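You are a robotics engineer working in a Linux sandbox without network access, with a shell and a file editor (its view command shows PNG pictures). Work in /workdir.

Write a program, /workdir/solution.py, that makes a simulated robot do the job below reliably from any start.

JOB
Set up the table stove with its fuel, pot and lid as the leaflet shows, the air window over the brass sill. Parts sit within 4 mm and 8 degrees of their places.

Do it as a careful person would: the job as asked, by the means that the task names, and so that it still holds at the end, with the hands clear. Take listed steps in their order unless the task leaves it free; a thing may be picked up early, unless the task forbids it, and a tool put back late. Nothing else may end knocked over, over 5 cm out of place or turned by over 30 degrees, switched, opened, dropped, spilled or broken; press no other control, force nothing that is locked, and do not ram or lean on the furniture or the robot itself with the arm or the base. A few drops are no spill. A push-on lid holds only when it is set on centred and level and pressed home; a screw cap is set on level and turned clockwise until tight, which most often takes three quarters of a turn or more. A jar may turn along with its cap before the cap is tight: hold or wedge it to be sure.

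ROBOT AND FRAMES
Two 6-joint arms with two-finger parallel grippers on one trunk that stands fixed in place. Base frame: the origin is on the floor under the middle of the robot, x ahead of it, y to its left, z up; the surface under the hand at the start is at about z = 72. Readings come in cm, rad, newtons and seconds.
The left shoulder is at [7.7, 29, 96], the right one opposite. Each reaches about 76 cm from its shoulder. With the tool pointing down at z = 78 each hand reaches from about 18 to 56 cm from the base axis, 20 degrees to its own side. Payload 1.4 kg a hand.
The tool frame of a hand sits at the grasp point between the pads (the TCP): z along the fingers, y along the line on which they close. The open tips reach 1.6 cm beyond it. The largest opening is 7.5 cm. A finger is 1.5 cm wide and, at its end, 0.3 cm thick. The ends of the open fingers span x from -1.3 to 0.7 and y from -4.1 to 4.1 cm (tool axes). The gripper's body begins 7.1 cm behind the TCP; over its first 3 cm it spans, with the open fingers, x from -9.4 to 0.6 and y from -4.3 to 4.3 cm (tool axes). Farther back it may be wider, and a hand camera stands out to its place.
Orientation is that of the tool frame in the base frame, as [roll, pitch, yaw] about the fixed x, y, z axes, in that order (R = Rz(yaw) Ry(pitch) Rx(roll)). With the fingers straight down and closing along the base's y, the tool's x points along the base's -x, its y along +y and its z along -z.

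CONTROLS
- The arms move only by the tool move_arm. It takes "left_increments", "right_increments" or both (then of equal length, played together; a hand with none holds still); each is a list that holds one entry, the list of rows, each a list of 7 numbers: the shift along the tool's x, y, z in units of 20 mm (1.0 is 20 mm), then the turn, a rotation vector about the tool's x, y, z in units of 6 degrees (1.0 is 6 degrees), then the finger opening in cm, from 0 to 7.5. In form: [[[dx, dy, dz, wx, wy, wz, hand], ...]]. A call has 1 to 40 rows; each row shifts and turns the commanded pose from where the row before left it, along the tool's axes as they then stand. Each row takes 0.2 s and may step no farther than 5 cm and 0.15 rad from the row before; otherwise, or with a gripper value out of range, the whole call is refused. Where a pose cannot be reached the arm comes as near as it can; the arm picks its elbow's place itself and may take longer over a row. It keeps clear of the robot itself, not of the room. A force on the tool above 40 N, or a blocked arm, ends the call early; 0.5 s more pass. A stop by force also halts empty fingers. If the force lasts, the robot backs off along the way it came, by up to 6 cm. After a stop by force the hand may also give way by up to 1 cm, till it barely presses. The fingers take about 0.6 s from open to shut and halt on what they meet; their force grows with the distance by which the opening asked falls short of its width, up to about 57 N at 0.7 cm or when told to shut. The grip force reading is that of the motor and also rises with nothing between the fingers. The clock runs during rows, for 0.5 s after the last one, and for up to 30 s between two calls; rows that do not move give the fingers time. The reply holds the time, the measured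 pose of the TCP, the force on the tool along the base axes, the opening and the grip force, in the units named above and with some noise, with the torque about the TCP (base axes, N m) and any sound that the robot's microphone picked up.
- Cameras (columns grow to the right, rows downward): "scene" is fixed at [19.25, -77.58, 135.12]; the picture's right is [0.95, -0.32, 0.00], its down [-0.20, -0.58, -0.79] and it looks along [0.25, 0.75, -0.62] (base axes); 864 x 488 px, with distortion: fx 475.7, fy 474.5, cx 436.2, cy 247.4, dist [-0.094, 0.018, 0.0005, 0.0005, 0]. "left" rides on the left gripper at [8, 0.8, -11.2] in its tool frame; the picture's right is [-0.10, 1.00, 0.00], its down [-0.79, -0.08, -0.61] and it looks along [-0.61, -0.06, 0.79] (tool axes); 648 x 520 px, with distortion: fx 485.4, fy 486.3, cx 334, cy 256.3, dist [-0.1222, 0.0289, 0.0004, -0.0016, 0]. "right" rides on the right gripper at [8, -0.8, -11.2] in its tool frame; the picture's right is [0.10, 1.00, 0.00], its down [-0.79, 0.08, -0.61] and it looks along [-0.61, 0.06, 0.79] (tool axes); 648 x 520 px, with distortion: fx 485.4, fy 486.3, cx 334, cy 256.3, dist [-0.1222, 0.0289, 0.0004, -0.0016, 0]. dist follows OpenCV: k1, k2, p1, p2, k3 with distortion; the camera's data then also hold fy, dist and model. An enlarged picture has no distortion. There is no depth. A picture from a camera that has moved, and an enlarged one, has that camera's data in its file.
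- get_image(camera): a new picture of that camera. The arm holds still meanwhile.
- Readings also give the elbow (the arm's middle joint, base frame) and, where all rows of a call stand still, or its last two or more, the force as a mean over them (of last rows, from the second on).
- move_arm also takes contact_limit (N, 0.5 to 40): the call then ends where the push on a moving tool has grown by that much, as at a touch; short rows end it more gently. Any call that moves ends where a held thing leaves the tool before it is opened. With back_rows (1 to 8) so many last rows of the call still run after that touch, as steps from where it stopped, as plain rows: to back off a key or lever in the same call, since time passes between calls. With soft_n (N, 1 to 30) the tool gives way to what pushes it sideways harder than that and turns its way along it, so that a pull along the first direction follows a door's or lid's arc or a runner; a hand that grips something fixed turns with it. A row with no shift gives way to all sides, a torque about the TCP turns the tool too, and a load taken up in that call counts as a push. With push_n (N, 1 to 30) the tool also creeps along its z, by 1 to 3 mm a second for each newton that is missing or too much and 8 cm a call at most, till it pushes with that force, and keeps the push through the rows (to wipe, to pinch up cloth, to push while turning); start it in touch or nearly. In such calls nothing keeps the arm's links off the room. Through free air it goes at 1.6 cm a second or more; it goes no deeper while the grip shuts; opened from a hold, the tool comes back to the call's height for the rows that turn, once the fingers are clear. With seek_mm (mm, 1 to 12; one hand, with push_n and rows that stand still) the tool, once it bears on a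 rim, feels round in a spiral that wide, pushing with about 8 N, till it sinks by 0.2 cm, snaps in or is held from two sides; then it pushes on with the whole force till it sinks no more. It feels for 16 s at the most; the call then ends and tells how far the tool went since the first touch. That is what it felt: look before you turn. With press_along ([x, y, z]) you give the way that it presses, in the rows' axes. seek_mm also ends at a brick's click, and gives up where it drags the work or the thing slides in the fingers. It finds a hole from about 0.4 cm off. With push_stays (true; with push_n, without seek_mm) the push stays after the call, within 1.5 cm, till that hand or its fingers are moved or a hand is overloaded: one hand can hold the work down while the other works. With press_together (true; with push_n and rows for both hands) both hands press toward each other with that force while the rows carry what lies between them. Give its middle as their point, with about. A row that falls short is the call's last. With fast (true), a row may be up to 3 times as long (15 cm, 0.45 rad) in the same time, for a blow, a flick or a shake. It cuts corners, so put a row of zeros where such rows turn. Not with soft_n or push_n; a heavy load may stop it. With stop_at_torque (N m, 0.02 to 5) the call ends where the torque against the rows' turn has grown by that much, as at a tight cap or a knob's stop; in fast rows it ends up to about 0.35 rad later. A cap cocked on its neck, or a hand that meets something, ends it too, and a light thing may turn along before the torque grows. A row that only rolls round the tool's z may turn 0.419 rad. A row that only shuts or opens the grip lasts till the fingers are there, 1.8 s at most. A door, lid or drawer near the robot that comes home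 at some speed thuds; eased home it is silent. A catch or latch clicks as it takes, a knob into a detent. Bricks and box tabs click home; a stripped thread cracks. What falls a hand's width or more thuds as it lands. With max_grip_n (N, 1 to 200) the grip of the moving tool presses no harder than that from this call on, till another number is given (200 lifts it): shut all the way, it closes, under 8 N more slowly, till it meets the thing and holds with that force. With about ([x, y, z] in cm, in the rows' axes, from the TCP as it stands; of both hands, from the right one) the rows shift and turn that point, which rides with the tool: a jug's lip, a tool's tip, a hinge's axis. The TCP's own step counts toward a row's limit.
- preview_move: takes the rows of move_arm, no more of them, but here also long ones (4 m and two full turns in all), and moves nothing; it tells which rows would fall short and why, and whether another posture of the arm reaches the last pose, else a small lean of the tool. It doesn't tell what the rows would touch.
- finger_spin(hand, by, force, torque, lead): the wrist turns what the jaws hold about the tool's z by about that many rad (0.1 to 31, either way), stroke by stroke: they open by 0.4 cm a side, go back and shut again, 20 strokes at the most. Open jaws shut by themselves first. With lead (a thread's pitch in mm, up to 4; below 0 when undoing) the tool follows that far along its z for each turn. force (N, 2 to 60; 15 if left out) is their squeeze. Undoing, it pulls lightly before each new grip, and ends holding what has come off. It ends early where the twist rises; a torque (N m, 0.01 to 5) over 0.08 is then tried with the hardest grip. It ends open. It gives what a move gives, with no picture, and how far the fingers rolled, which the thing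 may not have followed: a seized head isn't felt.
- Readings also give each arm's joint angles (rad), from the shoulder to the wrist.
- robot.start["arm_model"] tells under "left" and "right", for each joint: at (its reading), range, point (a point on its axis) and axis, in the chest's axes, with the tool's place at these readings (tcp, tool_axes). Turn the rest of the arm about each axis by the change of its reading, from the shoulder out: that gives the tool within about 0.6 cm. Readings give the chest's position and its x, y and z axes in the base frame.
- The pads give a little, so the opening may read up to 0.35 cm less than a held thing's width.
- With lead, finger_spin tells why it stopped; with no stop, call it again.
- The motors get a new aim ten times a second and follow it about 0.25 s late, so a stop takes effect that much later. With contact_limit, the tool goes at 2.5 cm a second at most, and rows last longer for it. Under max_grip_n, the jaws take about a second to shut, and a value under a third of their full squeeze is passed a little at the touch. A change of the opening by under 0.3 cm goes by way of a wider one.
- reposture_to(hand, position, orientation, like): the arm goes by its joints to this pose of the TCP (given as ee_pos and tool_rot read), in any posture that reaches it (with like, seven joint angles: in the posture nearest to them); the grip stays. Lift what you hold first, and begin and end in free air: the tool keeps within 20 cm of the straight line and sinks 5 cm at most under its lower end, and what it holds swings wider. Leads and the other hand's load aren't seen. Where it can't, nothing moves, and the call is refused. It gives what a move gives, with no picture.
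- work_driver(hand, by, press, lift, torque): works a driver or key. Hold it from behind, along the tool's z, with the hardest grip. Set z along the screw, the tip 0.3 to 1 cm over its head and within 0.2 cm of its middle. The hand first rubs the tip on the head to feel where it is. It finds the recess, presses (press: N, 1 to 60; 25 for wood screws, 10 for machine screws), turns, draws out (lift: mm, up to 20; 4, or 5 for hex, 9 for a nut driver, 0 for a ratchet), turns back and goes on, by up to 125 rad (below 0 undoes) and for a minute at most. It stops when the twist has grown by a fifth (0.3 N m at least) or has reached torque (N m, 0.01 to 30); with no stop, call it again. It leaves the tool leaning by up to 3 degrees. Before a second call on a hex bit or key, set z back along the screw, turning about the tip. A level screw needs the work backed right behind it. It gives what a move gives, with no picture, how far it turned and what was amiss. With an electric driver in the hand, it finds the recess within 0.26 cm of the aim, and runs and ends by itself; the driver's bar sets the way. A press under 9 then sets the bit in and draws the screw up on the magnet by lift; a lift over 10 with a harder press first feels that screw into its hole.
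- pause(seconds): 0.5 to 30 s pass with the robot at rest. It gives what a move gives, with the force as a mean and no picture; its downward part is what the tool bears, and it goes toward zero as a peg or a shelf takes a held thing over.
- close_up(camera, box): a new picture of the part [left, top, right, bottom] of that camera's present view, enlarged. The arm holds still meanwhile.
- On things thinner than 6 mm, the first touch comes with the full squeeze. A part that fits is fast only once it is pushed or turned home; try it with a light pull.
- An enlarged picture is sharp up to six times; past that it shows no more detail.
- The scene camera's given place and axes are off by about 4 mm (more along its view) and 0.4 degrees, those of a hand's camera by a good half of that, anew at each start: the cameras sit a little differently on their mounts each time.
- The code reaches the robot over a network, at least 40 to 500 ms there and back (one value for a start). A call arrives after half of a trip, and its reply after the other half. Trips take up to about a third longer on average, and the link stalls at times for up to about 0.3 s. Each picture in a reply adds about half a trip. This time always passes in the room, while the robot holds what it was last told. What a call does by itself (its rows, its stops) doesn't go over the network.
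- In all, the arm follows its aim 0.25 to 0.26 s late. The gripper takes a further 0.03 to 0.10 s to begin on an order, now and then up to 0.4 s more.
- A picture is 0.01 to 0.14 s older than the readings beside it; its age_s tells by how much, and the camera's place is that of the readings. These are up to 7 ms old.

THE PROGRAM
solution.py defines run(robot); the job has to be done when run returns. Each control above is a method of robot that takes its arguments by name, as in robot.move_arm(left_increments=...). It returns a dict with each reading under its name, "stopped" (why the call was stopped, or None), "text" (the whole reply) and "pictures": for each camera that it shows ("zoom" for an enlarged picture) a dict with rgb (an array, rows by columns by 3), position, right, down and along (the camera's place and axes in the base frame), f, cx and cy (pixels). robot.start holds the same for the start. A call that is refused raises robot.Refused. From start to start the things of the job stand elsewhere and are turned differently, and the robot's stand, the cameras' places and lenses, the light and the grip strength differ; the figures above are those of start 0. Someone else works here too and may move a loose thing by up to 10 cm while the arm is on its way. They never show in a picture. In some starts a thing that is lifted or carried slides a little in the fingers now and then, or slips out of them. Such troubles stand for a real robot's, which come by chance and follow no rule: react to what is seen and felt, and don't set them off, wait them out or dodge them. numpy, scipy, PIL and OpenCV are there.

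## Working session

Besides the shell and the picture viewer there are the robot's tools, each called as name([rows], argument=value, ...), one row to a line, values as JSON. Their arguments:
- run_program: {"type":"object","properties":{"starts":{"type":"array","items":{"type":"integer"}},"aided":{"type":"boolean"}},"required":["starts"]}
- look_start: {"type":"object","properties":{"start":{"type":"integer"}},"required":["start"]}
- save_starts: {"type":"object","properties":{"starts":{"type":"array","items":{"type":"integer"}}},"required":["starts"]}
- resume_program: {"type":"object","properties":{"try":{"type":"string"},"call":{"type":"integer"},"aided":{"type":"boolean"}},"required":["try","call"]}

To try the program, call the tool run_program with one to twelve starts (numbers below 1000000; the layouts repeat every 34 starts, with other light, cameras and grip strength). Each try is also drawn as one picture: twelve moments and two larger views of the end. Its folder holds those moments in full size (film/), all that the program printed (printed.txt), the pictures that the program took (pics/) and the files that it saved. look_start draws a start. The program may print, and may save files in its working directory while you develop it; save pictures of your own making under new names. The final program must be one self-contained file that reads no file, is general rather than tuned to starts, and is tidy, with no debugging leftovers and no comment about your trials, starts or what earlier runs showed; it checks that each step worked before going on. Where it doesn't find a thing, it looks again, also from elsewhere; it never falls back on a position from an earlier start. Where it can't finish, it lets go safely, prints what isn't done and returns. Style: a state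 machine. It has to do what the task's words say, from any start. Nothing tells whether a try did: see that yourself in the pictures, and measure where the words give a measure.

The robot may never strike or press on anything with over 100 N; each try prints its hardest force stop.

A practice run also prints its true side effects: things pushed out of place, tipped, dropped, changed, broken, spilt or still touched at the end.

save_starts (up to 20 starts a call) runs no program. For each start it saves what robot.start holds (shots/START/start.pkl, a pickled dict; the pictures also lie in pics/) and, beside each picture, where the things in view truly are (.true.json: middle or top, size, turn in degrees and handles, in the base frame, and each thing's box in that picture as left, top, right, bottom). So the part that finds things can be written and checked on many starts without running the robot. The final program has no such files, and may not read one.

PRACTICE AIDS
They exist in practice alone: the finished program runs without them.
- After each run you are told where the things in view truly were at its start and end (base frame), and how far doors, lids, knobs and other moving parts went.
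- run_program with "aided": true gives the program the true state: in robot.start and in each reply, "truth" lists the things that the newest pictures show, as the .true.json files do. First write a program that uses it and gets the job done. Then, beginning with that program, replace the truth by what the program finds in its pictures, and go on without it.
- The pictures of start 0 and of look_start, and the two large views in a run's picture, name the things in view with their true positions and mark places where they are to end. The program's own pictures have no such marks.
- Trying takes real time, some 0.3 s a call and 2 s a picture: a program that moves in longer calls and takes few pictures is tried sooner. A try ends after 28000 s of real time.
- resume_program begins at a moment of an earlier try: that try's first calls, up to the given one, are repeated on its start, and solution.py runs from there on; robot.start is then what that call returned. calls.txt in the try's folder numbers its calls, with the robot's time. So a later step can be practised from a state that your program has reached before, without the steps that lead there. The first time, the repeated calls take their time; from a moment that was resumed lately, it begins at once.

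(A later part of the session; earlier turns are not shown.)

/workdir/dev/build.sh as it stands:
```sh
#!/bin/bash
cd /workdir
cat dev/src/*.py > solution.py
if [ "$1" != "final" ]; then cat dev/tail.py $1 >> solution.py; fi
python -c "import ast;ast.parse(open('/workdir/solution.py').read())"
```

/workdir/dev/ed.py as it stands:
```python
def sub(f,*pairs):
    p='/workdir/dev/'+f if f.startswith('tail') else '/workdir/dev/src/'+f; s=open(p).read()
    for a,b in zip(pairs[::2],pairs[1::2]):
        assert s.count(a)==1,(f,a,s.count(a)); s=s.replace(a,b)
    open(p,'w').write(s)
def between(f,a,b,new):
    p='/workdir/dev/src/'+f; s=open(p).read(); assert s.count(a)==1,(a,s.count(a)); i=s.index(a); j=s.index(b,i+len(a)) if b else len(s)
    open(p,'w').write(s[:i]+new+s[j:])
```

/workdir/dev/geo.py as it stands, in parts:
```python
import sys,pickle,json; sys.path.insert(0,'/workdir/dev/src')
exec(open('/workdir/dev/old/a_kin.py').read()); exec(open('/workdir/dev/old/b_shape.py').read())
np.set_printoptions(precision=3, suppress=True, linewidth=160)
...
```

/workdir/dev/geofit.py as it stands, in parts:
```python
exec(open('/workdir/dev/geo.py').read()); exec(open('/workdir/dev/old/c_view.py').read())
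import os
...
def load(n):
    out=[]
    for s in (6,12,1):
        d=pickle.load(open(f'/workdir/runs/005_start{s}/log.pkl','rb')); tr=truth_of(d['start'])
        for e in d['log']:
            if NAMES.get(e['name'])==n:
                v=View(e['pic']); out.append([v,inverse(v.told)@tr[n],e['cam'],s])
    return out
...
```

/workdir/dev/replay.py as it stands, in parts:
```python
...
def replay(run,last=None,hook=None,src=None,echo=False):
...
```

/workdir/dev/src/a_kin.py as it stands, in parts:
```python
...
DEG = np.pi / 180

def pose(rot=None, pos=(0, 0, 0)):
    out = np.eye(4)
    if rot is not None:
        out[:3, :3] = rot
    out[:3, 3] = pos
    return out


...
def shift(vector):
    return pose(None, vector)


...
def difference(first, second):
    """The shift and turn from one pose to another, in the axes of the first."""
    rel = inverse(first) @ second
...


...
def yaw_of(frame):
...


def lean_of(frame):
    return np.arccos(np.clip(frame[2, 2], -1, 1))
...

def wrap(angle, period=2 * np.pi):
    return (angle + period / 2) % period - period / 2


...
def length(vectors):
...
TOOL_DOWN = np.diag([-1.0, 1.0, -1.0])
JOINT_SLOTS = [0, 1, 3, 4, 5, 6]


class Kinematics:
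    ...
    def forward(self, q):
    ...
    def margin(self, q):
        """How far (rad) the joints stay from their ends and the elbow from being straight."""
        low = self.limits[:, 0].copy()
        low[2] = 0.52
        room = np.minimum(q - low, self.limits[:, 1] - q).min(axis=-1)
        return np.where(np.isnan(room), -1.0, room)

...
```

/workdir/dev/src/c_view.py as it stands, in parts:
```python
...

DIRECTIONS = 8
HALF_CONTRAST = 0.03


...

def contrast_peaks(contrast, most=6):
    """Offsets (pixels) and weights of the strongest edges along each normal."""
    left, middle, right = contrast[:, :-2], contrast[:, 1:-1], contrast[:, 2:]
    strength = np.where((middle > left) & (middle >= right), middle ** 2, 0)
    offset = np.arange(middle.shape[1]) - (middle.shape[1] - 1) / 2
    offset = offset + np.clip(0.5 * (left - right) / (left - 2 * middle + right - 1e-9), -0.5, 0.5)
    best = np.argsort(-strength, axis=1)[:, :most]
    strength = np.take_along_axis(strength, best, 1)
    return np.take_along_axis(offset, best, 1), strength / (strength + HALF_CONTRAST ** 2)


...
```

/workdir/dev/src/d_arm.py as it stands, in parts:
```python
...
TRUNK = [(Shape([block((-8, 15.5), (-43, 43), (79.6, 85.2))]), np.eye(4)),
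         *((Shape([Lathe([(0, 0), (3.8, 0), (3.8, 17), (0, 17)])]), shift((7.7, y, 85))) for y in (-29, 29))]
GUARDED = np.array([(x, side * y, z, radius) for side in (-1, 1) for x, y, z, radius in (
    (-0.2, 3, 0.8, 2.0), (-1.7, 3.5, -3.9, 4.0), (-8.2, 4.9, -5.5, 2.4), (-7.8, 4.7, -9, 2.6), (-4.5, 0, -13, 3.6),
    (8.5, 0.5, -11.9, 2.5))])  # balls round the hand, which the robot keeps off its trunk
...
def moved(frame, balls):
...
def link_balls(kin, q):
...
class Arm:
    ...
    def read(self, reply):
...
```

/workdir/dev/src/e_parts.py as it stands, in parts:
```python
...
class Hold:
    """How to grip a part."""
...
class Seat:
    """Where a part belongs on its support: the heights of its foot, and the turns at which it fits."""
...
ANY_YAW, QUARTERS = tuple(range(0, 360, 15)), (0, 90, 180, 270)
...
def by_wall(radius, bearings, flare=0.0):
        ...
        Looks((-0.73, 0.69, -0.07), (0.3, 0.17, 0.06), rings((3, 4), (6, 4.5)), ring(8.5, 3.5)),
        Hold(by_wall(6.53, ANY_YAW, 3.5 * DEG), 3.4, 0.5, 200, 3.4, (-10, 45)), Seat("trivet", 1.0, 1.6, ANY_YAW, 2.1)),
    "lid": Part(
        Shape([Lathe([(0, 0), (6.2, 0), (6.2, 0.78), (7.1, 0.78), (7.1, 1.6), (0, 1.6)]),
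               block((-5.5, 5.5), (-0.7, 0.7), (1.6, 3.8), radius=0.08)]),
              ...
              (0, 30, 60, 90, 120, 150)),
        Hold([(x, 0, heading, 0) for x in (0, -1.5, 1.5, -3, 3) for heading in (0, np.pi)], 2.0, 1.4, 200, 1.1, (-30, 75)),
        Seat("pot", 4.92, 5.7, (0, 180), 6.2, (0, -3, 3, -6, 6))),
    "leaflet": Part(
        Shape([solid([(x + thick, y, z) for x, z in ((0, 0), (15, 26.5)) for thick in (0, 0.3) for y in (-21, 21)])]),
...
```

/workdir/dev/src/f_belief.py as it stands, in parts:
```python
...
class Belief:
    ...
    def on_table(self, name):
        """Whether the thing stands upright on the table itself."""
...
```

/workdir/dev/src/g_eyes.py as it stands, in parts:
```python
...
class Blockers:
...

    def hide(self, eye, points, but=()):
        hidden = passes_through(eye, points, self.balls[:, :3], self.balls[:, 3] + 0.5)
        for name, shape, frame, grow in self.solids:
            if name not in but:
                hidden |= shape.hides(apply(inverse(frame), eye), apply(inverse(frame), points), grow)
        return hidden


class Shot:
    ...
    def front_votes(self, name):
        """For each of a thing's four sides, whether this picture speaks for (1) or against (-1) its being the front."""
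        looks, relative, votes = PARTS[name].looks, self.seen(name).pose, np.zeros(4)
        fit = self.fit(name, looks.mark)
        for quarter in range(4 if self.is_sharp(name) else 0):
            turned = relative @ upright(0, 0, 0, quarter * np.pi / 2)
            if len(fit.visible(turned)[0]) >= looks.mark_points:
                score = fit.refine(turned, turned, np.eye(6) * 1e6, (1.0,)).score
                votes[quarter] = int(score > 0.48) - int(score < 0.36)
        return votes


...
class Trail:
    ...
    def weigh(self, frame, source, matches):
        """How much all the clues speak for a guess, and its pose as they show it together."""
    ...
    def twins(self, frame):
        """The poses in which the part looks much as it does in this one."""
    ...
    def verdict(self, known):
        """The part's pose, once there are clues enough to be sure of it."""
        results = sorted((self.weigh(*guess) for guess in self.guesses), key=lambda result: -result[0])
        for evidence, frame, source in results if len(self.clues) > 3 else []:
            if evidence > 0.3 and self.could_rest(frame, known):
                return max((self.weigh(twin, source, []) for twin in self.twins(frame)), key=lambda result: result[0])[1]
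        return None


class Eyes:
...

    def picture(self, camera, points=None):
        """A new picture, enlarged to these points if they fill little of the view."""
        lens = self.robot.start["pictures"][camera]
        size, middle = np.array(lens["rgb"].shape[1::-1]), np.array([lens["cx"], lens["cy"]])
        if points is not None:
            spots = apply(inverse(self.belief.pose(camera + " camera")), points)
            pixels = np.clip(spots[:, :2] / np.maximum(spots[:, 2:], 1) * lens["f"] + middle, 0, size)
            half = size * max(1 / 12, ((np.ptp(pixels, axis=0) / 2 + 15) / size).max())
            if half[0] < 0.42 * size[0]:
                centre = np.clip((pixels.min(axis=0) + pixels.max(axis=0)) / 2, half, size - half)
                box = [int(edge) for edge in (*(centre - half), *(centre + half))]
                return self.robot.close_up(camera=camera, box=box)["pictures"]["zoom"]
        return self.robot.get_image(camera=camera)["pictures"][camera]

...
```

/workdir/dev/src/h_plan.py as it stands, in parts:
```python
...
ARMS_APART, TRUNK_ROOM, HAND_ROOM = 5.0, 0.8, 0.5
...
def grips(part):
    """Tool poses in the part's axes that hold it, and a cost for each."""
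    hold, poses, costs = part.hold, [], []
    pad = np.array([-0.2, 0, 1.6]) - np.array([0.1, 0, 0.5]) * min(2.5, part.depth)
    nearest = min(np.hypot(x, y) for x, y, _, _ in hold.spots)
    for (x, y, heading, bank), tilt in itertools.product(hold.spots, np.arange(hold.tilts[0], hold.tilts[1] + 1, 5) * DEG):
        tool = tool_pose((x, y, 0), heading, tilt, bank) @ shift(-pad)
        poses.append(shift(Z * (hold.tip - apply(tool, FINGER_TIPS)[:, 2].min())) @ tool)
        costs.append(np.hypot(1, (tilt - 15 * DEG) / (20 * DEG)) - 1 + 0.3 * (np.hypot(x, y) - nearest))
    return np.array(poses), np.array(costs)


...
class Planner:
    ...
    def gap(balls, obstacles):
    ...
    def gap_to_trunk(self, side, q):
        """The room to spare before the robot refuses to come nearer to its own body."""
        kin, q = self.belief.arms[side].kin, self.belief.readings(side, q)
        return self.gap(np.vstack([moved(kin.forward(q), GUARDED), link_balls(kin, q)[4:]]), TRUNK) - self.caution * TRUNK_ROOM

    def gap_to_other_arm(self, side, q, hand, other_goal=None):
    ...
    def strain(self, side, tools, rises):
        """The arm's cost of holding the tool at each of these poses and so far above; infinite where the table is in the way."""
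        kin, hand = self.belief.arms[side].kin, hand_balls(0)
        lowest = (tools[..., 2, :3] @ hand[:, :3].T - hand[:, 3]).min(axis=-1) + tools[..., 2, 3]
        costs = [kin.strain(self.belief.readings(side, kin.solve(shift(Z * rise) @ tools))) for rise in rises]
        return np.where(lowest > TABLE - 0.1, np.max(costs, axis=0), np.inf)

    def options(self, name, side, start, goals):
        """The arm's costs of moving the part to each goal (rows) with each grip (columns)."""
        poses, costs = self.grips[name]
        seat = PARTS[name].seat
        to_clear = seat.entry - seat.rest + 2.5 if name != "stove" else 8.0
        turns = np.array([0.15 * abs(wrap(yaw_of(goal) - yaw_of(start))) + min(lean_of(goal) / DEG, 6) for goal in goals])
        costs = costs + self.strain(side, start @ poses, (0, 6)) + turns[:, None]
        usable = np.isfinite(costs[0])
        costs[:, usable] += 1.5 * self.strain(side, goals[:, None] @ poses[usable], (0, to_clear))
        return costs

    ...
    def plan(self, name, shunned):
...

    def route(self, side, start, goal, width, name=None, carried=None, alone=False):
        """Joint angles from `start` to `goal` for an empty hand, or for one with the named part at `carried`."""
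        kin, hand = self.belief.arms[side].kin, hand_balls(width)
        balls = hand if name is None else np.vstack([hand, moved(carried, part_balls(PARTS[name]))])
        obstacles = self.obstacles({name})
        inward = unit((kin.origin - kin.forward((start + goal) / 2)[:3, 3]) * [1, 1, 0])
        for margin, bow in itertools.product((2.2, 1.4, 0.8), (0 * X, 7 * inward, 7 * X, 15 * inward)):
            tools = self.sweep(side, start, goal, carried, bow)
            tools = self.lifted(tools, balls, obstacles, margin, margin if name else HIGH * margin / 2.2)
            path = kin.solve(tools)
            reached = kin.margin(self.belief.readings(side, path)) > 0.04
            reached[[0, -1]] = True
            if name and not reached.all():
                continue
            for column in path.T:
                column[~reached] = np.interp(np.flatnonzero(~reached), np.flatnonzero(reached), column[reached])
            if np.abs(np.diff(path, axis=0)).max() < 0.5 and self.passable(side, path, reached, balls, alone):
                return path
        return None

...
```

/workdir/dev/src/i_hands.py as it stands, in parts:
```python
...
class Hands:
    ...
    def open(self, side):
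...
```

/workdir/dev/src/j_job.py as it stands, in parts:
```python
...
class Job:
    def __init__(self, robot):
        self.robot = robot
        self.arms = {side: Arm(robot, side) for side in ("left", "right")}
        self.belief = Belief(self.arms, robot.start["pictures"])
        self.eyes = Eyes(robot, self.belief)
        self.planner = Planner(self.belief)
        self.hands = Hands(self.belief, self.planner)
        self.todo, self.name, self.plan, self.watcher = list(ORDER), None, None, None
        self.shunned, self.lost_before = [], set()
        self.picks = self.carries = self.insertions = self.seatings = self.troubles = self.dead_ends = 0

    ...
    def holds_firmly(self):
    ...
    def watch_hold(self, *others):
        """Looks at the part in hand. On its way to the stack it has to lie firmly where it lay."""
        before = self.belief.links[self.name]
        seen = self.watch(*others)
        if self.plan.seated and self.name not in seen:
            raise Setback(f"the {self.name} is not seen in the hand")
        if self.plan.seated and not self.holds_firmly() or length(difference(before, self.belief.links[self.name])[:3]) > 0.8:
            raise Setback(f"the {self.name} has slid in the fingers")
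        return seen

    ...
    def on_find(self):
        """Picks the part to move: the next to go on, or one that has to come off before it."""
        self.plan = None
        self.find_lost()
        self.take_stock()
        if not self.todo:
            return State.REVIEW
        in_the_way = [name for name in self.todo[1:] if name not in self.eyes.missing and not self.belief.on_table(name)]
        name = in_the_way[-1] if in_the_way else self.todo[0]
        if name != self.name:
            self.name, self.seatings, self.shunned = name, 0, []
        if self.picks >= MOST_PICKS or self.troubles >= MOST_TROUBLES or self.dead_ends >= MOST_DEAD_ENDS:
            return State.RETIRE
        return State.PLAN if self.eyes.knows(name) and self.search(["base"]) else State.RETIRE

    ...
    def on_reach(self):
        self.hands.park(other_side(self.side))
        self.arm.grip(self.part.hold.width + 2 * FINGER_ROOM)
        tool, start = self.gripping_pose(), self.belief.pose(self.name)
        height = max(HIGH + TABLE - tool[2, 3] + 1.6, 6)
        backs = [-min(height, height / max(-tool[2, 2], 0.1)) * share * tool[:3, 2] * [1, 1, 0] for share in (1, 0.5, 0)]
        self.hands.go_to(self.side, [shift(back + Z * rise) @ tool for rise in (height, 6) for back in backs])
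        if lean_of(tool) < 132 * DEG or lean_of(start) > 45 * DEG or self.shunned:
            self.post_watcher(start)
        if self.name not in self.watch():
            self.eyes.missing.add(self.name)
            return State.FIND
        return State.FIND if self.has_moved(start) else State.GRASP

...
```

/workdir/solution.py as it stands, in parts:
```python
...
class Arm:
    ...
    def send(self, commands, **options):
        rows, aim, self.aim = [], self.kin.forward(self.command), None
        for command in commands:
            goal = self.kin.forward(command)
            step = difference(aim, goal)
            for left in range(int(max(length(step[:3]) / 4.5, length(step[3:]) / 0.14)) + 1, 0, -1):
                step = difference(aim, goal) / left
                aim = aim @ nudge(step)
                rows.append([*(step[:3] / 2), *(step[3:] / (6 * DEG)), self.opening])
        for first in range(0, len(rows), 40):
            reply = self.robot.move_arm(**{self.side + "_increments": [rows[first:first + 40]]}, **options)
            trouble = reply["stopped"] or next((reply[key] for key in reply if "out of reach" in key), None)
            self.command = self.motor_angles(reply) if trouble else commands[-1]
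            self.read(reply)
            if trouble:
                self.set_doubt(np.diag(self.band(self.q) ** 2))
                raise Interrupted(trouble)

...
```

```bash
cd /workdir; cat > /tmp/e.py <<'E'
exec(open('/workdir/dev/ed.py').read())
sub('a_kin.py',
'''def pose(rot=None, pos=(0, 0, 0)):
    out = np.eye(4)
    if rot is not None:
        out[:3, :3] = rot
    out[:3, 3] = pos
    return out''','''def pose(rot, pos=(0, 0, 0)):
    out = np.eye(4)
    out[:3, :3], out[:3, 3] = rot, pos
    return out''',
'return pose(None, vector)','return pose(np.eye(3), vector)',
'''def wrap(angle, period=2 * np.pi):
    return (angle + period / 2) % period - period / 2''','''def wrap(angle):
    return (angle + np.pi) % (2 * np.pi) - np.pi''',
'''JOINT_SLOTS = [0, 1, 3, 4, 5, 6]
''','''JOINT_SLOTS = [0, 1, 3, 4, 5, 6]
STRAIGHTEST_ELBOW = 0.52
''','low[2] = 0.52','low[2] = STRAIGHTEST_ELBOW')
sub('c_view.py','def contrast_peaks(contrast, most=6):','def contrast_peaks(contrast):','[:, :most]','[:, :MOST_PEAKS]',
'''DIRECTIONS = 8
HALF_CONTRAST = 0.03
''','''DIRECTIONS, MOST_PEAKS = 8, 6
HALF_CONTRAST = 0.03  # an edge of this contrast counts half
''')
sub('e_parts.py',
'''        Hold([(x, 0, heading, 0) for x in (0, -1.5, 1.5, -3, 3) for heading in (0, np.pi)], 2.0, 1.4, 200, 1.1, (-30, 75)),
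''','''        Hold([(x, 0, heading, 0) for x in (0, -1.5, 1.5, -3, 3) for heading in (0, np.pi)],
             2.0, 1.4, 200, 1.1, (-30, 75)),
''',
'''        Hold(by_wall(6.53, ANY_YAW, 3.5 * DEG), 3.4, 0.5, 200, 3.4, (-10, 45)), Seat("trivet", 1.0, 1.6, ANY_YAW, 2.1)),
''','''        Hold(by_wall(6.53, ANY_YAW, 3.5 * DEG), 3.4, 0.5, 200, 3.4, (-10, 45)),
        Seat("trivet", 1.0, 1.6, ANY_YAW, 2.1)),
''')
sub('g_eyes.py',
'''                return max((self.weigh(twin, source, []) for twin in self.twins(frame)), key=lambda result: result[0])[1]
''','''                twins = [self.weigh(twin, source, []) for twin in self.twins(frame)]
                return max(twins, key=lambda result: result[0])[1]
''','def hide(self, eye, points, but=()):','def hide(self, eye, points, but):','def picture(self, camera, points=None):','def picture(self, camera, points):',
'"""A new picture, enlarged to these points if they fill little of the view."""','"""A new picture, enlarged to these points if there are any and they fill little of the view."""',
'"""For each of a thing\'s four sides, whether this picture speaks for (1) or against (-1) its being the front."""',
'"""For each of a thing\'s four sides, whether the picture speaks for (1) or against (-1) it as the front."""')
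sub('h_plan.py',
'''    for (x, y, heading, bank), tilt in itertools.product(hold.spots, np.arange(hold.tilts[0], hold.tilts[1] + 1, 5) * DEG):
''','''    tilts = np.arange(hold.tilts[0], hold.tilts[1] + 1, 5) * DEG
    for (x, y, heading, bank), tilt in itertools.product(hold.spots, tilts):
''',
'''        return self.gap(np.vstack([moved(kin.forward(q), GUARDED), link_balls(kin, q)[4:]]), TRUNK) - self.caution * TRUNK_ROOM
''','''        balls = np.vstack([moved(kin.forward(q), GUARDED), link_balls(kin, q)[4:]])
        return self.gap(balls, TRUNK) - self.caution * TRUNK_ROOM
''',
'''"""The arm's cost of holding the tool at each of these poses and so far above; infinite where the table is in the way."""''',
'''"""The arm's cost of holding the tool at each of these poses and so far above; infinite under the table."""''',
'''        turns = np.array([0.15 * abs(wrap(yaw_of(goal) - yaw_of(start))) + min(lean_of(goal) / DEG, 6) for goal in goals])
        costs = costs + self.strain(side, start @ poses, (0, 6)) + turns[:, None]
''','''        turns = [0.15 * abs(wrap(yaw_of(goal) - yaw_of(start))) + min(lean_of(goal) / DEG, 6) for goal in goals]
        costs = costs + self.strain(side, start @ poses, (0, 6)) + np.array(turns)[:, None]
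''','def route(self, side, start, goal, width, name=None, carried=None, alone=False):','def route(self, side, start, goal, width, name, carried, alone=False):')
sub('j_job.py',
'''        if self.plan.seated and not self.holds_firmly() or length(difference(before, self.belief.links[self.name])[:3]) > 0.8:
''','''        slide = length(difference(before, self.belief.links[self.name])[:3])
        if slide > 0.8 or self.plan.seated and not self.holds_firmly():
''',
'''        in_the_way = [name for name in self.todo[1:] if name not in self.eyes.missing and not self.belief.on_table(name)]
''','''        in_the_way = [name for name in self.todo[1:] if not (name in self.eyes.missing or self.belief.on_table(name))]
''',
'''        backs = [-min(height, height / max(-tool[2, 2], 0.1)) * share * tool[:3, 2] * [1, 1, 0] for share in (1, 0.5, 0)]
''','''        backs = [-height * share * tool[:3, 2] * [1, 1, 0] for share in (1, 0.5, 0)]
''')
import glob
for f in ('j_job.py',):
    p='/workdir/dev/src/'+f; s=open(p).read(); open(p,'w').write(s.replace('self.todo','self.pending'))
E
python /tmp/e.py; grep -n "pose(None" dev/src/*.py; grep -ln "\.todo" dev/*.py; dev/build.sh final; python dev/t_unused.py; export OMP_NUM_THREADS=1 OPENBLAS_NUM_THREADS=1; timeout 200 python dev/t_stress.py 20 23 | cut -c1-250; cat dev/replay.py | head -60
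```

```text
arg outline eye 240
default never used viewpoints bearing
default never used viewpoints other_goal
default never used viewpoints sight
long 2133 121
20 1s [53. -7.] pa* r t25 c0.3|cu r t40 c0.9|ta l t40 c1.0|st l t50 c2.1|tr r t25 c1.0|po r t25 c0.3|li r t35 c4.5>l t55 c2.1
21 2s [57. -7.] pa r t35 c0.7|cu r t45 c1.5|ta l t45 c1.4|st l t20 c2.6>r t35 c0.7|tr r t35 c0.9|po* r t30 c0.6|li r t40 c6.3>r t70 c4.0
22 0s [ 46. -11.] pa r t15 c0.3|cu* r t25 c0.4|ta r t35 c0.7|st l t35 c1.2|tr r t-15 c2.6|po r t20 c0.2|li r t25 c1.6
"""replay.py RUN [calls to draw...]: runs the run's own solution.py on its recorded replies"""
import sys,os,pickle,numpy as np,cv2
def unpack(r):
    if isinstance(r,str): return r
    out=dict(r); out['pictures']={k:{**p,'rgb':cv2.imdecode(p['rgb'],-1)} for k,p in r['pictures'].items()}; return out
class Stop(BaseException): pass
class Replay:
    class Refused(Exception): pass
    def __init__(s,run,last=None): s.log=pickle.load(open(f'/workdir/runs/{run}/record.pkl','rb')); s.start=unpack(s.log[0][2]); s.i=0; s.last_=last
    def __getattr__(s,name):
        def call(**kw):
            s.i+=1
            if s.i>=len(s.log) or s.last_ and s.i>s.last_: raise Stop('end')
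            n,k,r=s.log[s.i]
            if n!=name or k.get('camera')!=kw.get('camera'): raise Stop('diverged at %d: %s vs %s'%(s.i,n,name))
            if isinstance(r,str): raise s.Refused(r)
            return unpack(r)
        return call
def rgb_of(v): return np.clip(np.exp(v.tone)-25,0,255).astype(np.uint8)
def overlay(v,items,scale=1,gamma=.7):
    im=cv2.resize((255*(rgb_of(v)[...,::-1]/255.)**gamma).astype(np.uint8),None,fx=scale,fy=scale,interpolation=cv2.INTER_CUBIC)
    for spots,col in items:
        for u in (v.project(spots)+.5)*scale-.5:
            if abs(u).max()<1e4: cv2.circle(im,(int(u[0]*16),int(u[1]*16)),14,col,-1,cv2.LINE_AA,4)
    return im
def tile(ims,n,path='/workdir/dev/m.png'):
    h=max(i.shape[0] for i in ims); w=max(i.shape[1] for i in ims)
    ims=[np.pad(i,((0,h-i.shape[0]),(0,w-i.shape[1]),(0,0))) for i in ims]
    while len(ims)%n: ims.append(ims[0]*0)
    cv2.imwrite(path,np.vstack([np.hstack(ims[i:i+n]) for i in range(0,len(ims),n)]))
def replay(run,last=None,hook=None,src=None,echo=False):
    G={'__name__':'sol'}; import types; m=types.ModuleType('sol'); sys.modules['sol']=m; G=m.__dict__
    exec(compile(open(src or f'/workdir/runs/{run}/solution.py').read(),'sol','exec'),G)
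    G['ECHO']=echo
    if hook: G['HOOK']=lambda *a: hook(G,*a)
    rec=G['Recorder'](Replay(run,last)); G['_pack']=lambda r:r; job=G['Job'](rec); G['instrument'](job,rec)
    try: job.run()
    except Stop as e: print('stop:',e)
    return G,job,rec
def draw(G,job,camera,picture,scale=1):
    shot=G['Shot'](job.belief,camera,picture); items=[]
    for n in job.belief.things():
        rel=shot.seen(n).pose; pts=shot.fit(n).visible(rel)[0]
        items.append((G['apply'](rel,pts),(0,0,255) if n in job.eyes.missing else (0,255,0) if n!=job.name else (255,0,255)))
    return overlay(shot.view,items,scale)
if __name__=='__main__':
    want=[int(a) for a in sys.argv[2:]]; ims=[]; sc=float(os.environ.get('SCALE',1))
    def hook(G,job,rec,camera,picture):
        if len(rec.log)-1 in want:
            im=draw(G,job,camera,picture,sc); cv2.putText(im,'%d %s'%(len(rec.log)-1,camera),(8,22),0,.7,(255,255,0),2); ims.append(im)
    replay(sys.argv[1],max(want),hook,os.environ.get('SRC'),bool(os.environ.get('ECHO')))
    tile(ims,min(len(ims),int(os.environ.get('COLS',2))))
```

```bash
cd /workdir; sed -n 2133p solution.py; cat > /tmp/e.py <<'E'
exec(open('/workdir/dev/ed.py').read())
sub('j_job.py','''        in_the_way = [name for name in self.pending[1:] if not (name in self.eyes.missing or self.belief.on_table(name))]
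''','''        in_the_way = [name for name in self.pending[1:]
                      if name not in self.eyes.missing and not self.belief.on_table(name)]
''')
E
python /tmp/e.py; dev/build.sh; cp solution.py /tmp/dbg.py; cat > dev/t_same.py <<'E'
exec(open('/workdir/dev/replay.py').read().split("if __name__")[0])
G,job,rec=replay(sys.argv[1],None,None,'/tmp/dbg.py')
old=rec.robot.log; worst=0
for (n,k,_),(m,l,_) in zip(old[1:],rec.log[1:]):
    for key in k:
        if 'increments' in key: worst=max(worst,np.abs(np.array(k[key])-np.array(l[key])).max() if np.shape(k[key])==np.shape(l[key]) else 99)
print(sys.argv[1],len(old),len(rec.log),'worst',worst)
E
export OMP_NUM_THREADS=1 OPENBLAS_NUM_THREADS=1; (timeout 550 python dev/t_same.py 022_start18 > /tmp/a.txt 2>&1 &); timeout 550 python dev/t_same.py 022_start14; sleep 25; cat /tmp/a.txt; dev/build.sh final; python dev/t_unused.py
```

```text
        in_the_way = [name for name in self.pending[1:] if not (name in self.eyes.missing or self.belief.on_table(name))]
Trouble in GRASP: the pot is not in view
The stove is set up.
022_start14 299 299 worst 0
arg outline eye 240
default never used viewpoints bearing
default never used viewpoints other_goal
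default never used viewpoints sight
```

```bash
cd /workdir; sleep 45; cat /tmp/a.txt; pgrep -f t_same; cp -r dev/src dev/old/src_023; grep -c Recorder solution.py; wc -l solution.py; md5sum solution.py
```

```text
Trouble in CARRY: stopped in row 12 (right hand): the held thing left the tool; the commanded pose is now the measured one
Trouble in CARRY: the lid has slid in the fingers
The stove is set up.
022_start18 368 368 worst 0
0
2313 solution.py
3c31ec7ad7de5a52ddfbdb18aa4cd656  solution.py
```

run_program(starts=[20,21,22,23], aided=false)

```text
start 20: the program ran to its end; ended at 517 s after 254 calls; force stops 0; side effects: none; picture: runs/023_start20/film.png
truly, at the start (base frame, cm): slate stove base middle [42.0, -1.0, 74.3], turned -90.0 degrees; round ash pan middle [31.5, 14.8, 72.9], turned 9.0 degrees; brass fire cup middle [32.7, 28.4, 73.5], turned -9.0 degrees; blue fuel tablet middle [41.2, 33.5, 73.2], turned 37.0 degrees; clay stove middle [46.4, 21.5, 76.1], turned -111.0 degrees; iron cross trivet middle [22.9, -6.9, 72.8], turned 171.0 degrees; black stew pot middle [47.1, -20.0, 74.9], turned 164.0 degrees; wooden pot lid middle [27.3, -28.5, 73.9], turned 53.0 degrees
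truly, at the end (base frame, cm): slate stove base middle [42.0, -1.0, 74.3], turned -90.0 degrees; round ash pan middle [42.0, -1.0, 74.5], turned 9.0 degrees; brass fire cup middle [42.0, -1.0, 76.9], turned -8.0 degrees; blue fuel tablet middle [42.1, -1.1, 78.6], turned 38.0 degrees; clay stove middle [42.0, -1.1, 77.7], turned -90.0 degrees; iron cross trivet middle [42.0, -1.1, 81.8], turned 0.0 degrees; black stew pot middle [42.0, -1.1, 84.8], turned 167.0 degrees; wooden pot lid middle [41.9, -1.2, 88.8], turned 90.0 degrees
The stove is set up.

start 21: the program ran to its end; ended at 884 s after 393 calls; force stops 0; side effects: none; picture: runs/023_start21/film.png
truly, at the start (base frame, cm): slate stove base middle [55.2, -7.7, 74.3], turned -97.0 degrees; round ash pan middle [36.5, -0.6, 72.9], turned -118.0 degrees; brass fire cup middle [43.6, 23.0, 73.5], turned -178.0 degrees; blue fuel tablet middle [33.7, 22.9, 73.2], turned -158.0 degrees; clay stove middle [56.9, 13.9, 76.1], turned 125.0 degrees; iron cross trivet middle [34.9, -18.1, 72.8], turned -12.0 degrees; black stew pot middle [55.8, -27.6, 74.9], turned -91.0 degrees; wooden pot lid middle [39.1, -34.6, 73.9], turned -89.0 degrees
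truly, at the end (base frame, cm): slate stove base middle [55.2, -7.7, 74.3], turned -97.0 degrees; round ash pan middle [55.2, -7.7, 74.5], turned -130.0 degrees; brass fire cup middle [55.3, -7.7, 76.9], turned -170.0 degrees; blue fuel tablet middle [55.4, -7.7, 78.6], turned 180.0 degrees; clay stove middle [55.3, -7.7, 77.7], turned -97.0 degrees; iron cross trivet middle [55.3, -7.8, 81.8], turned -7.0 degrees; black stew pot middle [55.4, -7.8, 84.8], turned -82.0 degrees; wooden pot lid middle [55.3, -7.7, 88.8], turned 83.0 degrees
The stove is set up.

start 22: the program ran to its end; ended at 1028 s after 487 calls; force stops 0; side effects: none; picture: runs/023_start22/film.png
truly, at the start (base frame, cm): slate stove base middle [47.3, -5.5, 74.3], turned 179.0 degrees; round ash pan middle [34.1, 12.2, 72.9], turned -22.0 degrees; brass fire cup middle [25.3, 27.0, 73.5], turned -163.0 degrees; blue fuel tablet middle [50.3, 28.8, 73.2], turned -89.0 degrees; clay stove middle [50.4, 17.0, 76.1], turned -10.0 degrees; iron cross trivet middle [29.1, -6.2, 72.8], turned -105.0 degrees; black stew pot middle [52.3, -31.8, 74.9], turned -94.0 degrees; wooden pot lid middle [34.6, -31.1, 73.9], turned -2.0 degrees; leaflet middle [73.1, 1.2, 85.3], turned -100.0 degrees
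truly, at the end (base frame, cm): slate stove base middle [47.3, -5.5, 74.3], turned 179.0 degrees; round ash pan middle [47.3, -5.5, 74.5], turned -23.0 degrees; brass fire cup middle [47.4, -5.5, 76.9], turned 171.0 degrees; blue fuel tablet middle [47.4, -5.5, 78.6], turned -74.0 degrees; clay stove middle [47.4, -5.5, 77.7], turned 180.0 degrees; iron cross trivet middle [47.4, -5.5, 81.8], turned -90.0 degrees; black stew pot middle [47.3, -5.5, 84.8], turned -92.0 degrees; wooden pot lid middle [47.3, -5.5, 88.8], turned 0.0 degrees
Trouble in ALIGN: the stove does not go in
Trouble in ALIGN: the trivet has slid in the fingers
Trouble in ALIGN: the lid has slid in the fingers
The stove is set up.

start 23: the program ran to its end; ended at 703 s after 334 calls; force stops 0; side effects: none; picture: runs/023_start23/film.png
truly, at the start (base frame, cm): slate stove base middle [55.5, -12.0, 74.3], turned -89.0 degrees; round ash pan middle [37.1, 4.4, 72.9], turned -28.0 degrees; brass fire cup middle [43.9, 23.5, 73.5], turned 1.0 degrees; blue fuel tablet middle [62.7, 3.5, 73.2], turned 93.0 degrees; clay stove middle [57.0, 17.8, 76.1], turned 147.0 degrees; iron cross trivet middle [36.3, -13.9, 72.8], turned 93.0 degrees; black stew pot middle [55.4, -39.8, 74.9], turned -49.0 degrees; wooden pot lid middle [36.0, -34.9, 73.9], turned 170.0 degrees
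truly, at the end (base frame, cm): slate stove base middle [55.5, -12.0, 74.3], turned -89.0 degrees; round ash pan middle [55.6, -12.0, 74.5], turned -26.0 degrees; brass fire cup middle [55.6, -12.0, 76.9], turned -29.0 degrees; blue fuel tablet middle [55.7, -12.0, 78.6], turned 49.0 degrees; clay stove middle [55.5, -11.9, 77.7], turned -89.0 degrees; iron cross trivet middle [55.5, -12.0, 81.8], turned 91.0 degrees; black stew pot middle [55.4, -11.9, 84.8], turned -48.0 degrees; wooden pot lid middle [55.5, -11.9, 88.8], turned -88.0 degrees
The stove is set up.
```

View /workdir/runs/023_start22/film.png

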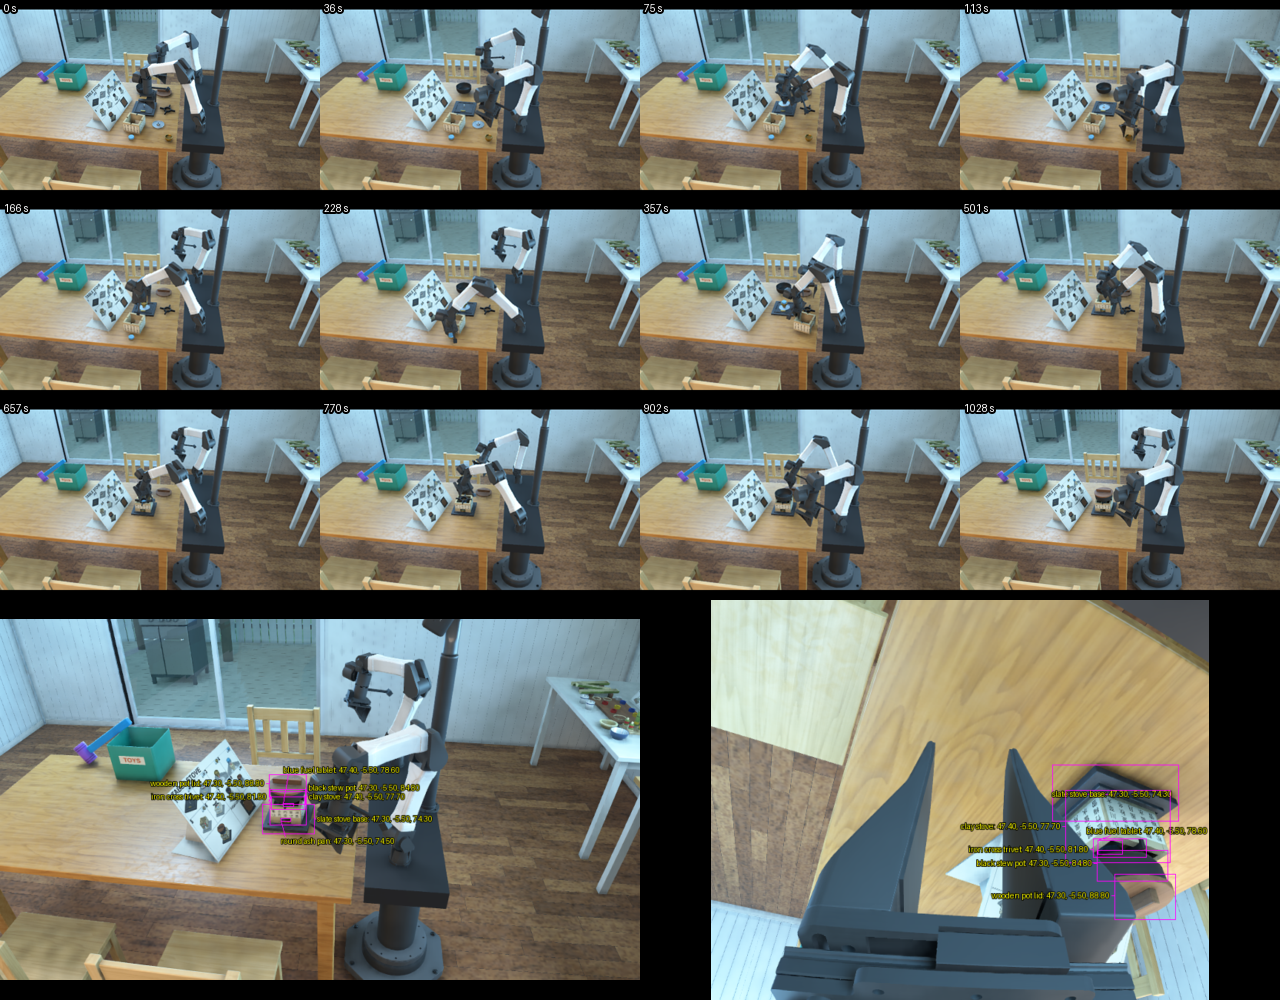

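```bash
cd /workdir; ls runs/023_start22 runs/023_start22/pics | head -30; ls runs/023_start22/pics | wc -l; python - <<'E'
import json,glob
for s in range(34):
    for f in sorted(glob.glob(f'/workdir/shots/{s}/pics/*.true.json')):
        t=json.load(open(f)); t=t.get('things',t) if isinstance(t,dict) else t
        b=[x for x in t if 'base' in x['name']]
        if b: print(s,{k:b[0][k] for k in b[0] if k in('centre','middle','turn','yaw')},end='; '); break
E
sed -n 1,5p runs/023_start22/calls.txt | cut -c1-200
```

```text
runs/023_start22:
calls.txt
film
film.png
pics
printed.txt
solution.py

runs/023_start22/pics:
000_left.json
000_left.png
000_right.json
000_right.png
000_scene.json
000_scene.png
013_scene.json
013_scene.png
014_left.json
014_left.png
015_right.json
015_right.png
018_right.json
018_right.png
022_right.json
022_right.png
024_right.json
024_right.png
027_right.json
027_right.png
031_right.json
394
0 {'centre': [54.2, -3.2, 74.3], 'yaw': -78.0}; 1 {'centre': [54.3, -4.7, 74.3], 'yaw': -90.0}; 2 {'centre': [46.1, -10.1, 74.3], 'yaw': -93.0}; 3 {'centre': [42.0, -6.0, 74.3], 'yaw': -90.0}; 4 {'centre': [52.0, -6.0, 74.3], 'yaw': -90.0}; 5 {'centre': [47.8, 2.5, 74.3], 'yaw': -96.0}; 6 {'centre': [43.7, 1.7, 74.3], 'yaw': -92.0}; 7 {'centre': [56.4, -5.5, 74.3], 'yaw': -88.0}; 8 {'centre': [54.6, -3.0, 74.3], 'yaw': -87.0}; 9 {'centre': [50.4, -9.0, 74.3], 'yaw': -3.0}; 10 {'centre': [55.1, -9.7, 74.3], 'yaw': -89.0}; 11 {'centre': [43.8, -9.5, 74.3], 'yaw': -88.0}; 12 {'centre': [42.4, -5.9, 74.3], 'yaw': 179.0}; 13 {'centre': [51.7, -26.3, 74.3], 'yaw': -88.0}; 14 {'centre': [46.4, -9.3, 74.3], 'yaw': -97.0}; 15 {'centre': [44.3, 1.2, 74.3], 'yaw': 86.0}; 16 {'centre': [53.9, -4.4, 74.3], 'yaw': -87.0}; 17 {'centre': [49.1, 0.1, 74.3], 'yaw': -78.0};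 18 {'centre': [43.9, 1.7, 74.3], 'yaw': -97.0}; 19 {'centre': [52.8, -11.8, 74.3], 'yaw': -87.0}; 1 10.9 s move_arm
2 12.9 s move_arm
3 13.8 s move_arm
4 18.4 s move_arm
5 21.0 s move_arm
```

```bash
cd /workdir; awk '$4!="move_arm"' runs/023_start22/calls.txt | awk '$2>330 && $2<660 {printf "%s@%s:%s ",$1,$2,substr($4,1,1)}'; echo; ls runs/023_start22/pics | grep png | tr '\n' ' ' | cut -c1-3000
```

```text
150@330.1:g 153@334.4:g 155@338.3:g 157@342.8:g 160@352.0:g 161@352.7:c 163@356.9:g 164@357.6:c 172@374.3:g 173@374.9:c 177@386.4:g 179@389.1:g 181@393.9:g 184@398.2:g 186@401.7:g 188@405.4:g 191@414.1:g 192@414.6:c 195@421.1:g 196@421.6:c 201@433.3:g 202@433.8:c 205@440.2:g 206@440.6:c 214@463.4:g 215@463.9:c 218@470.3:g 219@470.7:c 223@478.9:g 224@479.4:c 227@485.8:g 228@486.3:c 234@501.8:g 235@502.2:c 238@508.6:g 239@509.1:c 243@517.1:g 244@517.6:c 248@524.1:g 249@524.5:c 253@538.1:g 254@538.6:c 257@545.3:g 258@545.8:c 263@557.4:g 264@557.9:c 268@564.1:g 269@564.6:c 273@575.4:g 275@578.7:g 281@597.6:g 285@611.2:g 287@614.7:g 289@619.1:g 292@623.8:g 294@627.4:g 296@630.9:g 299@638.5:g 300@639.2:c 302@643.1:g 303@643.8:c 306@648.0:g 307@648.6:c 310@657.2:g 
000_left.png 000_right.png 000_scene.png 013_scene.png 014_left.png 015_right.png 018_right.png 022_right.png 024_right.png 027_right.png 031_right.png 033_right.png 038_right.png 039_zoom.png 041_right.png 042_zoom.png 049_right.png 050_zoom.png 056_right.png 057_zoom.png 063_right.png 065_right.png 068_right.png 071_right.png 074_right.png 076_right.png 079_right.png 083_right.png 084_zoom.png 086_right.png 087_zoom.png 092_right.png 093_zoom.png 098_right.png 099_zoom.png 103_left.png 108_right.png 109_scene.png 113_left.png 117_right.png 122_left.png 124_left.png 126_left.png 130_left.png 132_left.png 134_left.png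 136_left.png 140_left.png 141_zoom.png 143_left.png 144_zoom.png 154_left.png 155_zoom.png 158_left.png 159_zoom.png 166_left.png 167_zoom.png 172_left.png 173_zoom.png 177_left.png 180_left.png 182_left.png 184_left.png 187_left.png 190_left.png 192_left.png 195_left.png 196_zoom.png 199_left.png 200_zoom.png 208_left.png 209_zoom.png 214_right.png 216_right.png 218_right.png 221_right.png 224_right.png 226_right.png 229_right.png 230_zoom.png 233_right.png 234_zoom.png 240_right.png 241_zoom.png 244_right.png 245_zoom.png 254_right.png 255_zoom.png 258_right.png 259_zoom.png 264_right.png 265_zoom.png 268_right.png 269_zoom.png 276_right.png 277_zoom.png 280_right.png 281_zoom.png 285_right.png 286_zoom.png 290_right.png 291_zoom.png 296_right.png 297_zoom.png 300_right.png 301_zoom.png 306_right.png 307_zoom.png 312_right.png 313_zoom.png 317_left.png 319_left.png 326_right.png 330_left.png 332_left.png 334_left.png 338_left.png 340_left.png 342_left.png 345_left.png 346_zoom.png 348_left.png 349_zoom.png 352_left.png 353_zoom.png 357_left.png 359_left.png 362_left.png 363_zoom.png 365_left.png 366_zoom.png 374_left.png 375_zoom.png 380_left.png 382_left.png 384_left.png 387_left.png 389_left.png 391_left.png 395_left.png 396_zoom.png 398_left.png 399_zoom.png 408_left.png 409_zoom.png 414_left.png 415_zoom.png 419_right.png 421_right.png 423_right.png 426_right.png 428_right.png 430_right.png 434_right.png 435_zoom.png 437_right.png 438_zoom.png 443_right.png 444_zoom.png 448_right.png 449_zoom.png 453_right.png 455_right.png 457_right.png 461_right.png 463_right.png 465_right.png 468_right.png 469_zoom.png 471_right.png 472_zoom.png 475_right.png 476_zoom.png 479_right.png 481_right.png 485_right.png 486_zoom.png 488_right.png 489_zoom.png 497_right.png 498_zoom.png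 502_right.png 504_right.png 507_right.png 510_right.png 512_right.png 514_right.png 517_right.png 518_zoom.png 520_right.png 521_zoom.png 528_right.png 529_zoom.png 534_right.png 535_zoom.png 538_left.png 541_right.png 
```

```bash
cd /workdir; python - <<'E'
import cv2,numpy as np
ns=['245_zoom','255_zoom','259_zoom','265_zoom','269_zoom','277_zoom','281_zoom','286_zoom','291_zoom','301_zoom','307_zoom','313_zoom']
ims=[]
for n in ns:
    im=cv2.imread(f'runs/023_start22/pics/{n}.png'); im=cv2.resize(im,(400,320),interpolation=cv2.INTER_AREA); cv2.putText(im,n,(5,20),0,.6,(0,255,255),2); ims.append(im)
cv2.imwrite('dev/m.png',np.vstack([np.hstack(ims[i:i+4]) for i in range(0,12,4)]))
E
```

```text
(no output)
```

View /workdir/dev/m.png

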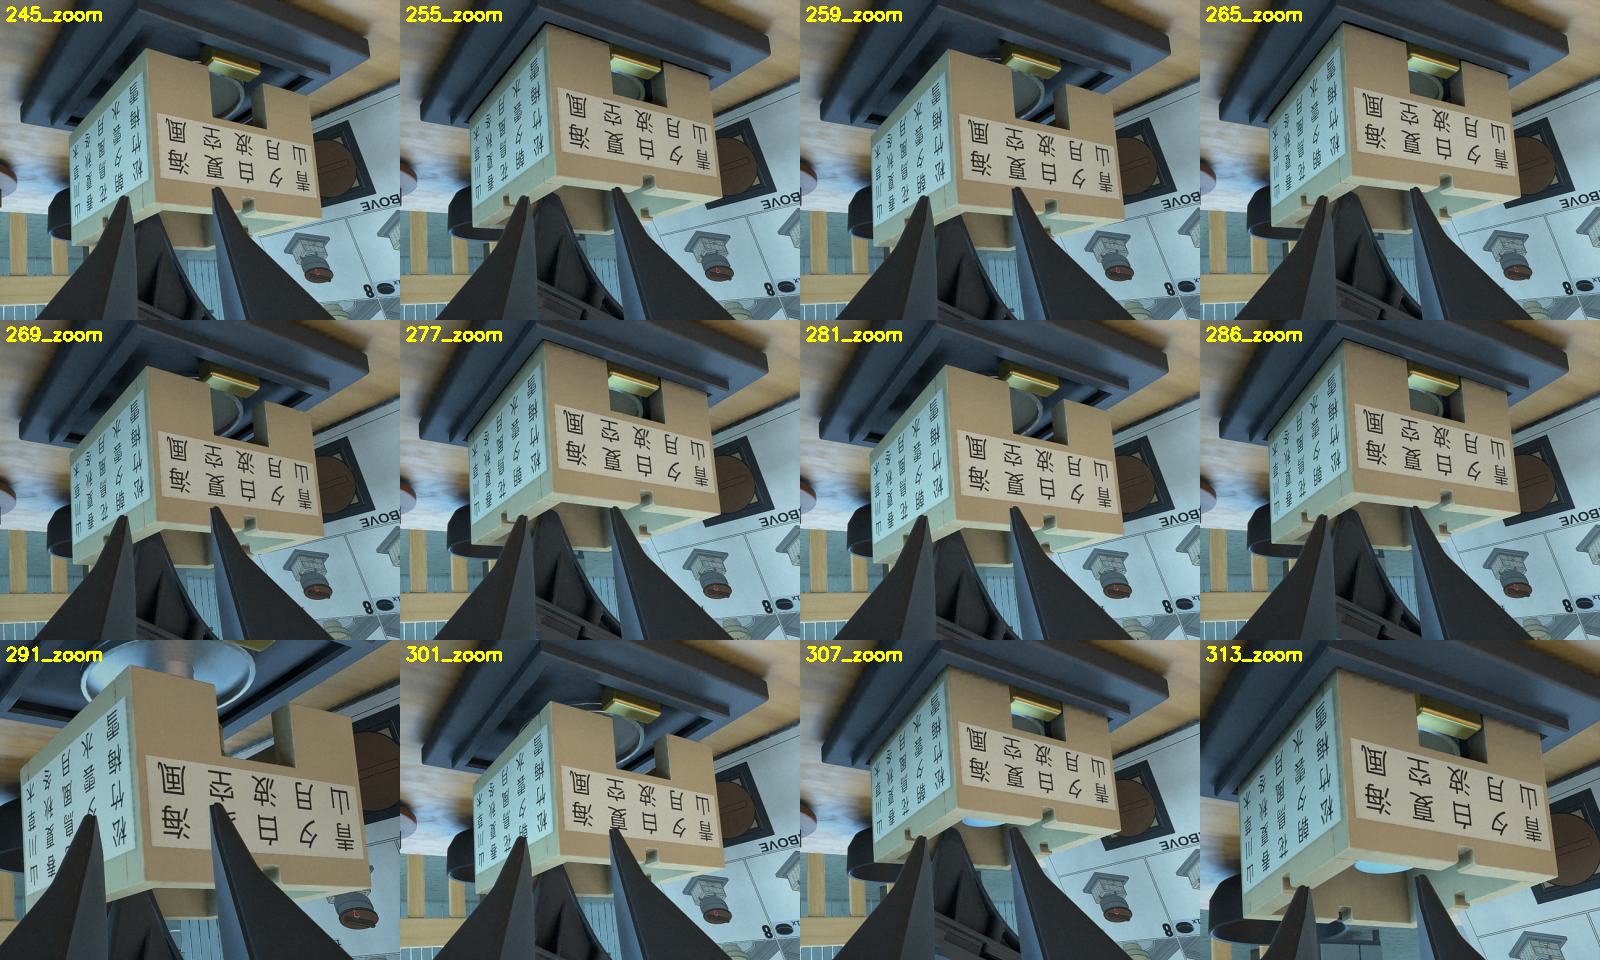

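```bash
cd /workdir; dev/build.sh
```

```text
(no output)
```

run_program(starts=[22,21], aided=true)

```text
start 22: the program ran to its end; ended at 743 s after 321 calls; force stops 0; side effects: none; picture: runs/024_start22/film.png
truly, at the start (base frame, cm): slate stove base middle [47.3, -5.5, 74.3], turned 179.0 degrees; round ash pan middle [34.1, 12.2, 72.9], turned -22.0 degrees; brass fire cup middle [25.3, 27.0, 73.5], turned -163.0 degrees; blue fuel tablet middle [50.3, 28.8, 73.2], turned -89.0 degrees; clay stove middle [50.4, 17.0, 76.1], turned -10.0 degrees; iron cross trivet middle [29.1, -6.2, 72.8], turned -105.0 degrees; black stew pot middle [52.3, -31.8, 74.9], turned -94.0 degrees; wooden pot lid middle [34.6, -31.1, 73.9], turned -2.0 degrees; leaflet middle [73.1, 1.2, 85.3], turned -100.0 degrees
truly, at the end (base frame, cm): slate stove base middle [47.3, -5.5, 74.3], turned 179.0 degrees; round ash pan middle [47.3, -5.5, 74.5], turned -23.0 degrees; brass fire cup middle [47.4, -5.5, 76.9], turned 166.0 degrees; blue fuel tablet middle [47.5, -5.5, 78.6], turned -76.0 degrees; clay stove middle [47.4, -5.5, 77.7], turned 179.0 degrees; iron cross trivet middle [47.4, -5.4, 81.8], turned -90.0 degrees; black stew pot middle [47.5, -5.5, 84.8], turned -95.0 degrees; wooden pot lid middle [47.4, -5.7, 88.8], turned -1.0 degrees
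Trouble in CARRY: stopped in row 10 (right hand): the held thing left the tool; the commanded pose is now the measured one
The stove is set up.

start 21: the program ran to its end; ended at 814 s after 359 calls; force stops 0; side effects: none; picture: runs/024_start21/film.png
truly, at the start (base frame, cm): slate stove base middle [55.2, -7.7, 74.3], turned -97.0 degrees; round ash pan middle [36.5, -0.6, 72.9], turned -118.0 degrees; brass fire cup middle [43.6, 23.0, 73.5], turned -178.0 degrees; blue fuel tablet middle [33.7, 22.9, 73.2], turned -158.0 degrees; clay stove middle [56.9, 13.9, 76.1], turned 125.0 degrees; iron cross trivet middle [34.9, -18.1, 72.8], turned -12.0 degrees; black stew pot middle [55.8, -27.6, 74.9], turned -91.0 degrees; wooden pot lid middle [39.1, -34.6, 73.9], turned -89.0 degrees
truly, at the end (base frame, cm): slate stove base middle [55.2, -7.7, 74.3], turned -97.0 degrees; round ash pan middle [55.3, -7.7, 74.5], turned -125.0 degrees; brass fire cup middle [55.2, -7.7, 76.9], turned -170.0 degrees; blue fuel tablet middle [55.2, -7.6, 78.6], turned -180.0 degrees; clay stove middle [55.2, -7.7, 77.7], turned -97.0 degrees; iron cross trivet middle [55.3, -7.8, 81.8], turned -7.0 degrees; black stew pot middle [55.3, -7.9, 84.8], turned -80.0 degrees; wooden pot lid middle [55.4, -7.8, 88.8], turned 83.0 degrees
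The stove is set up.
```

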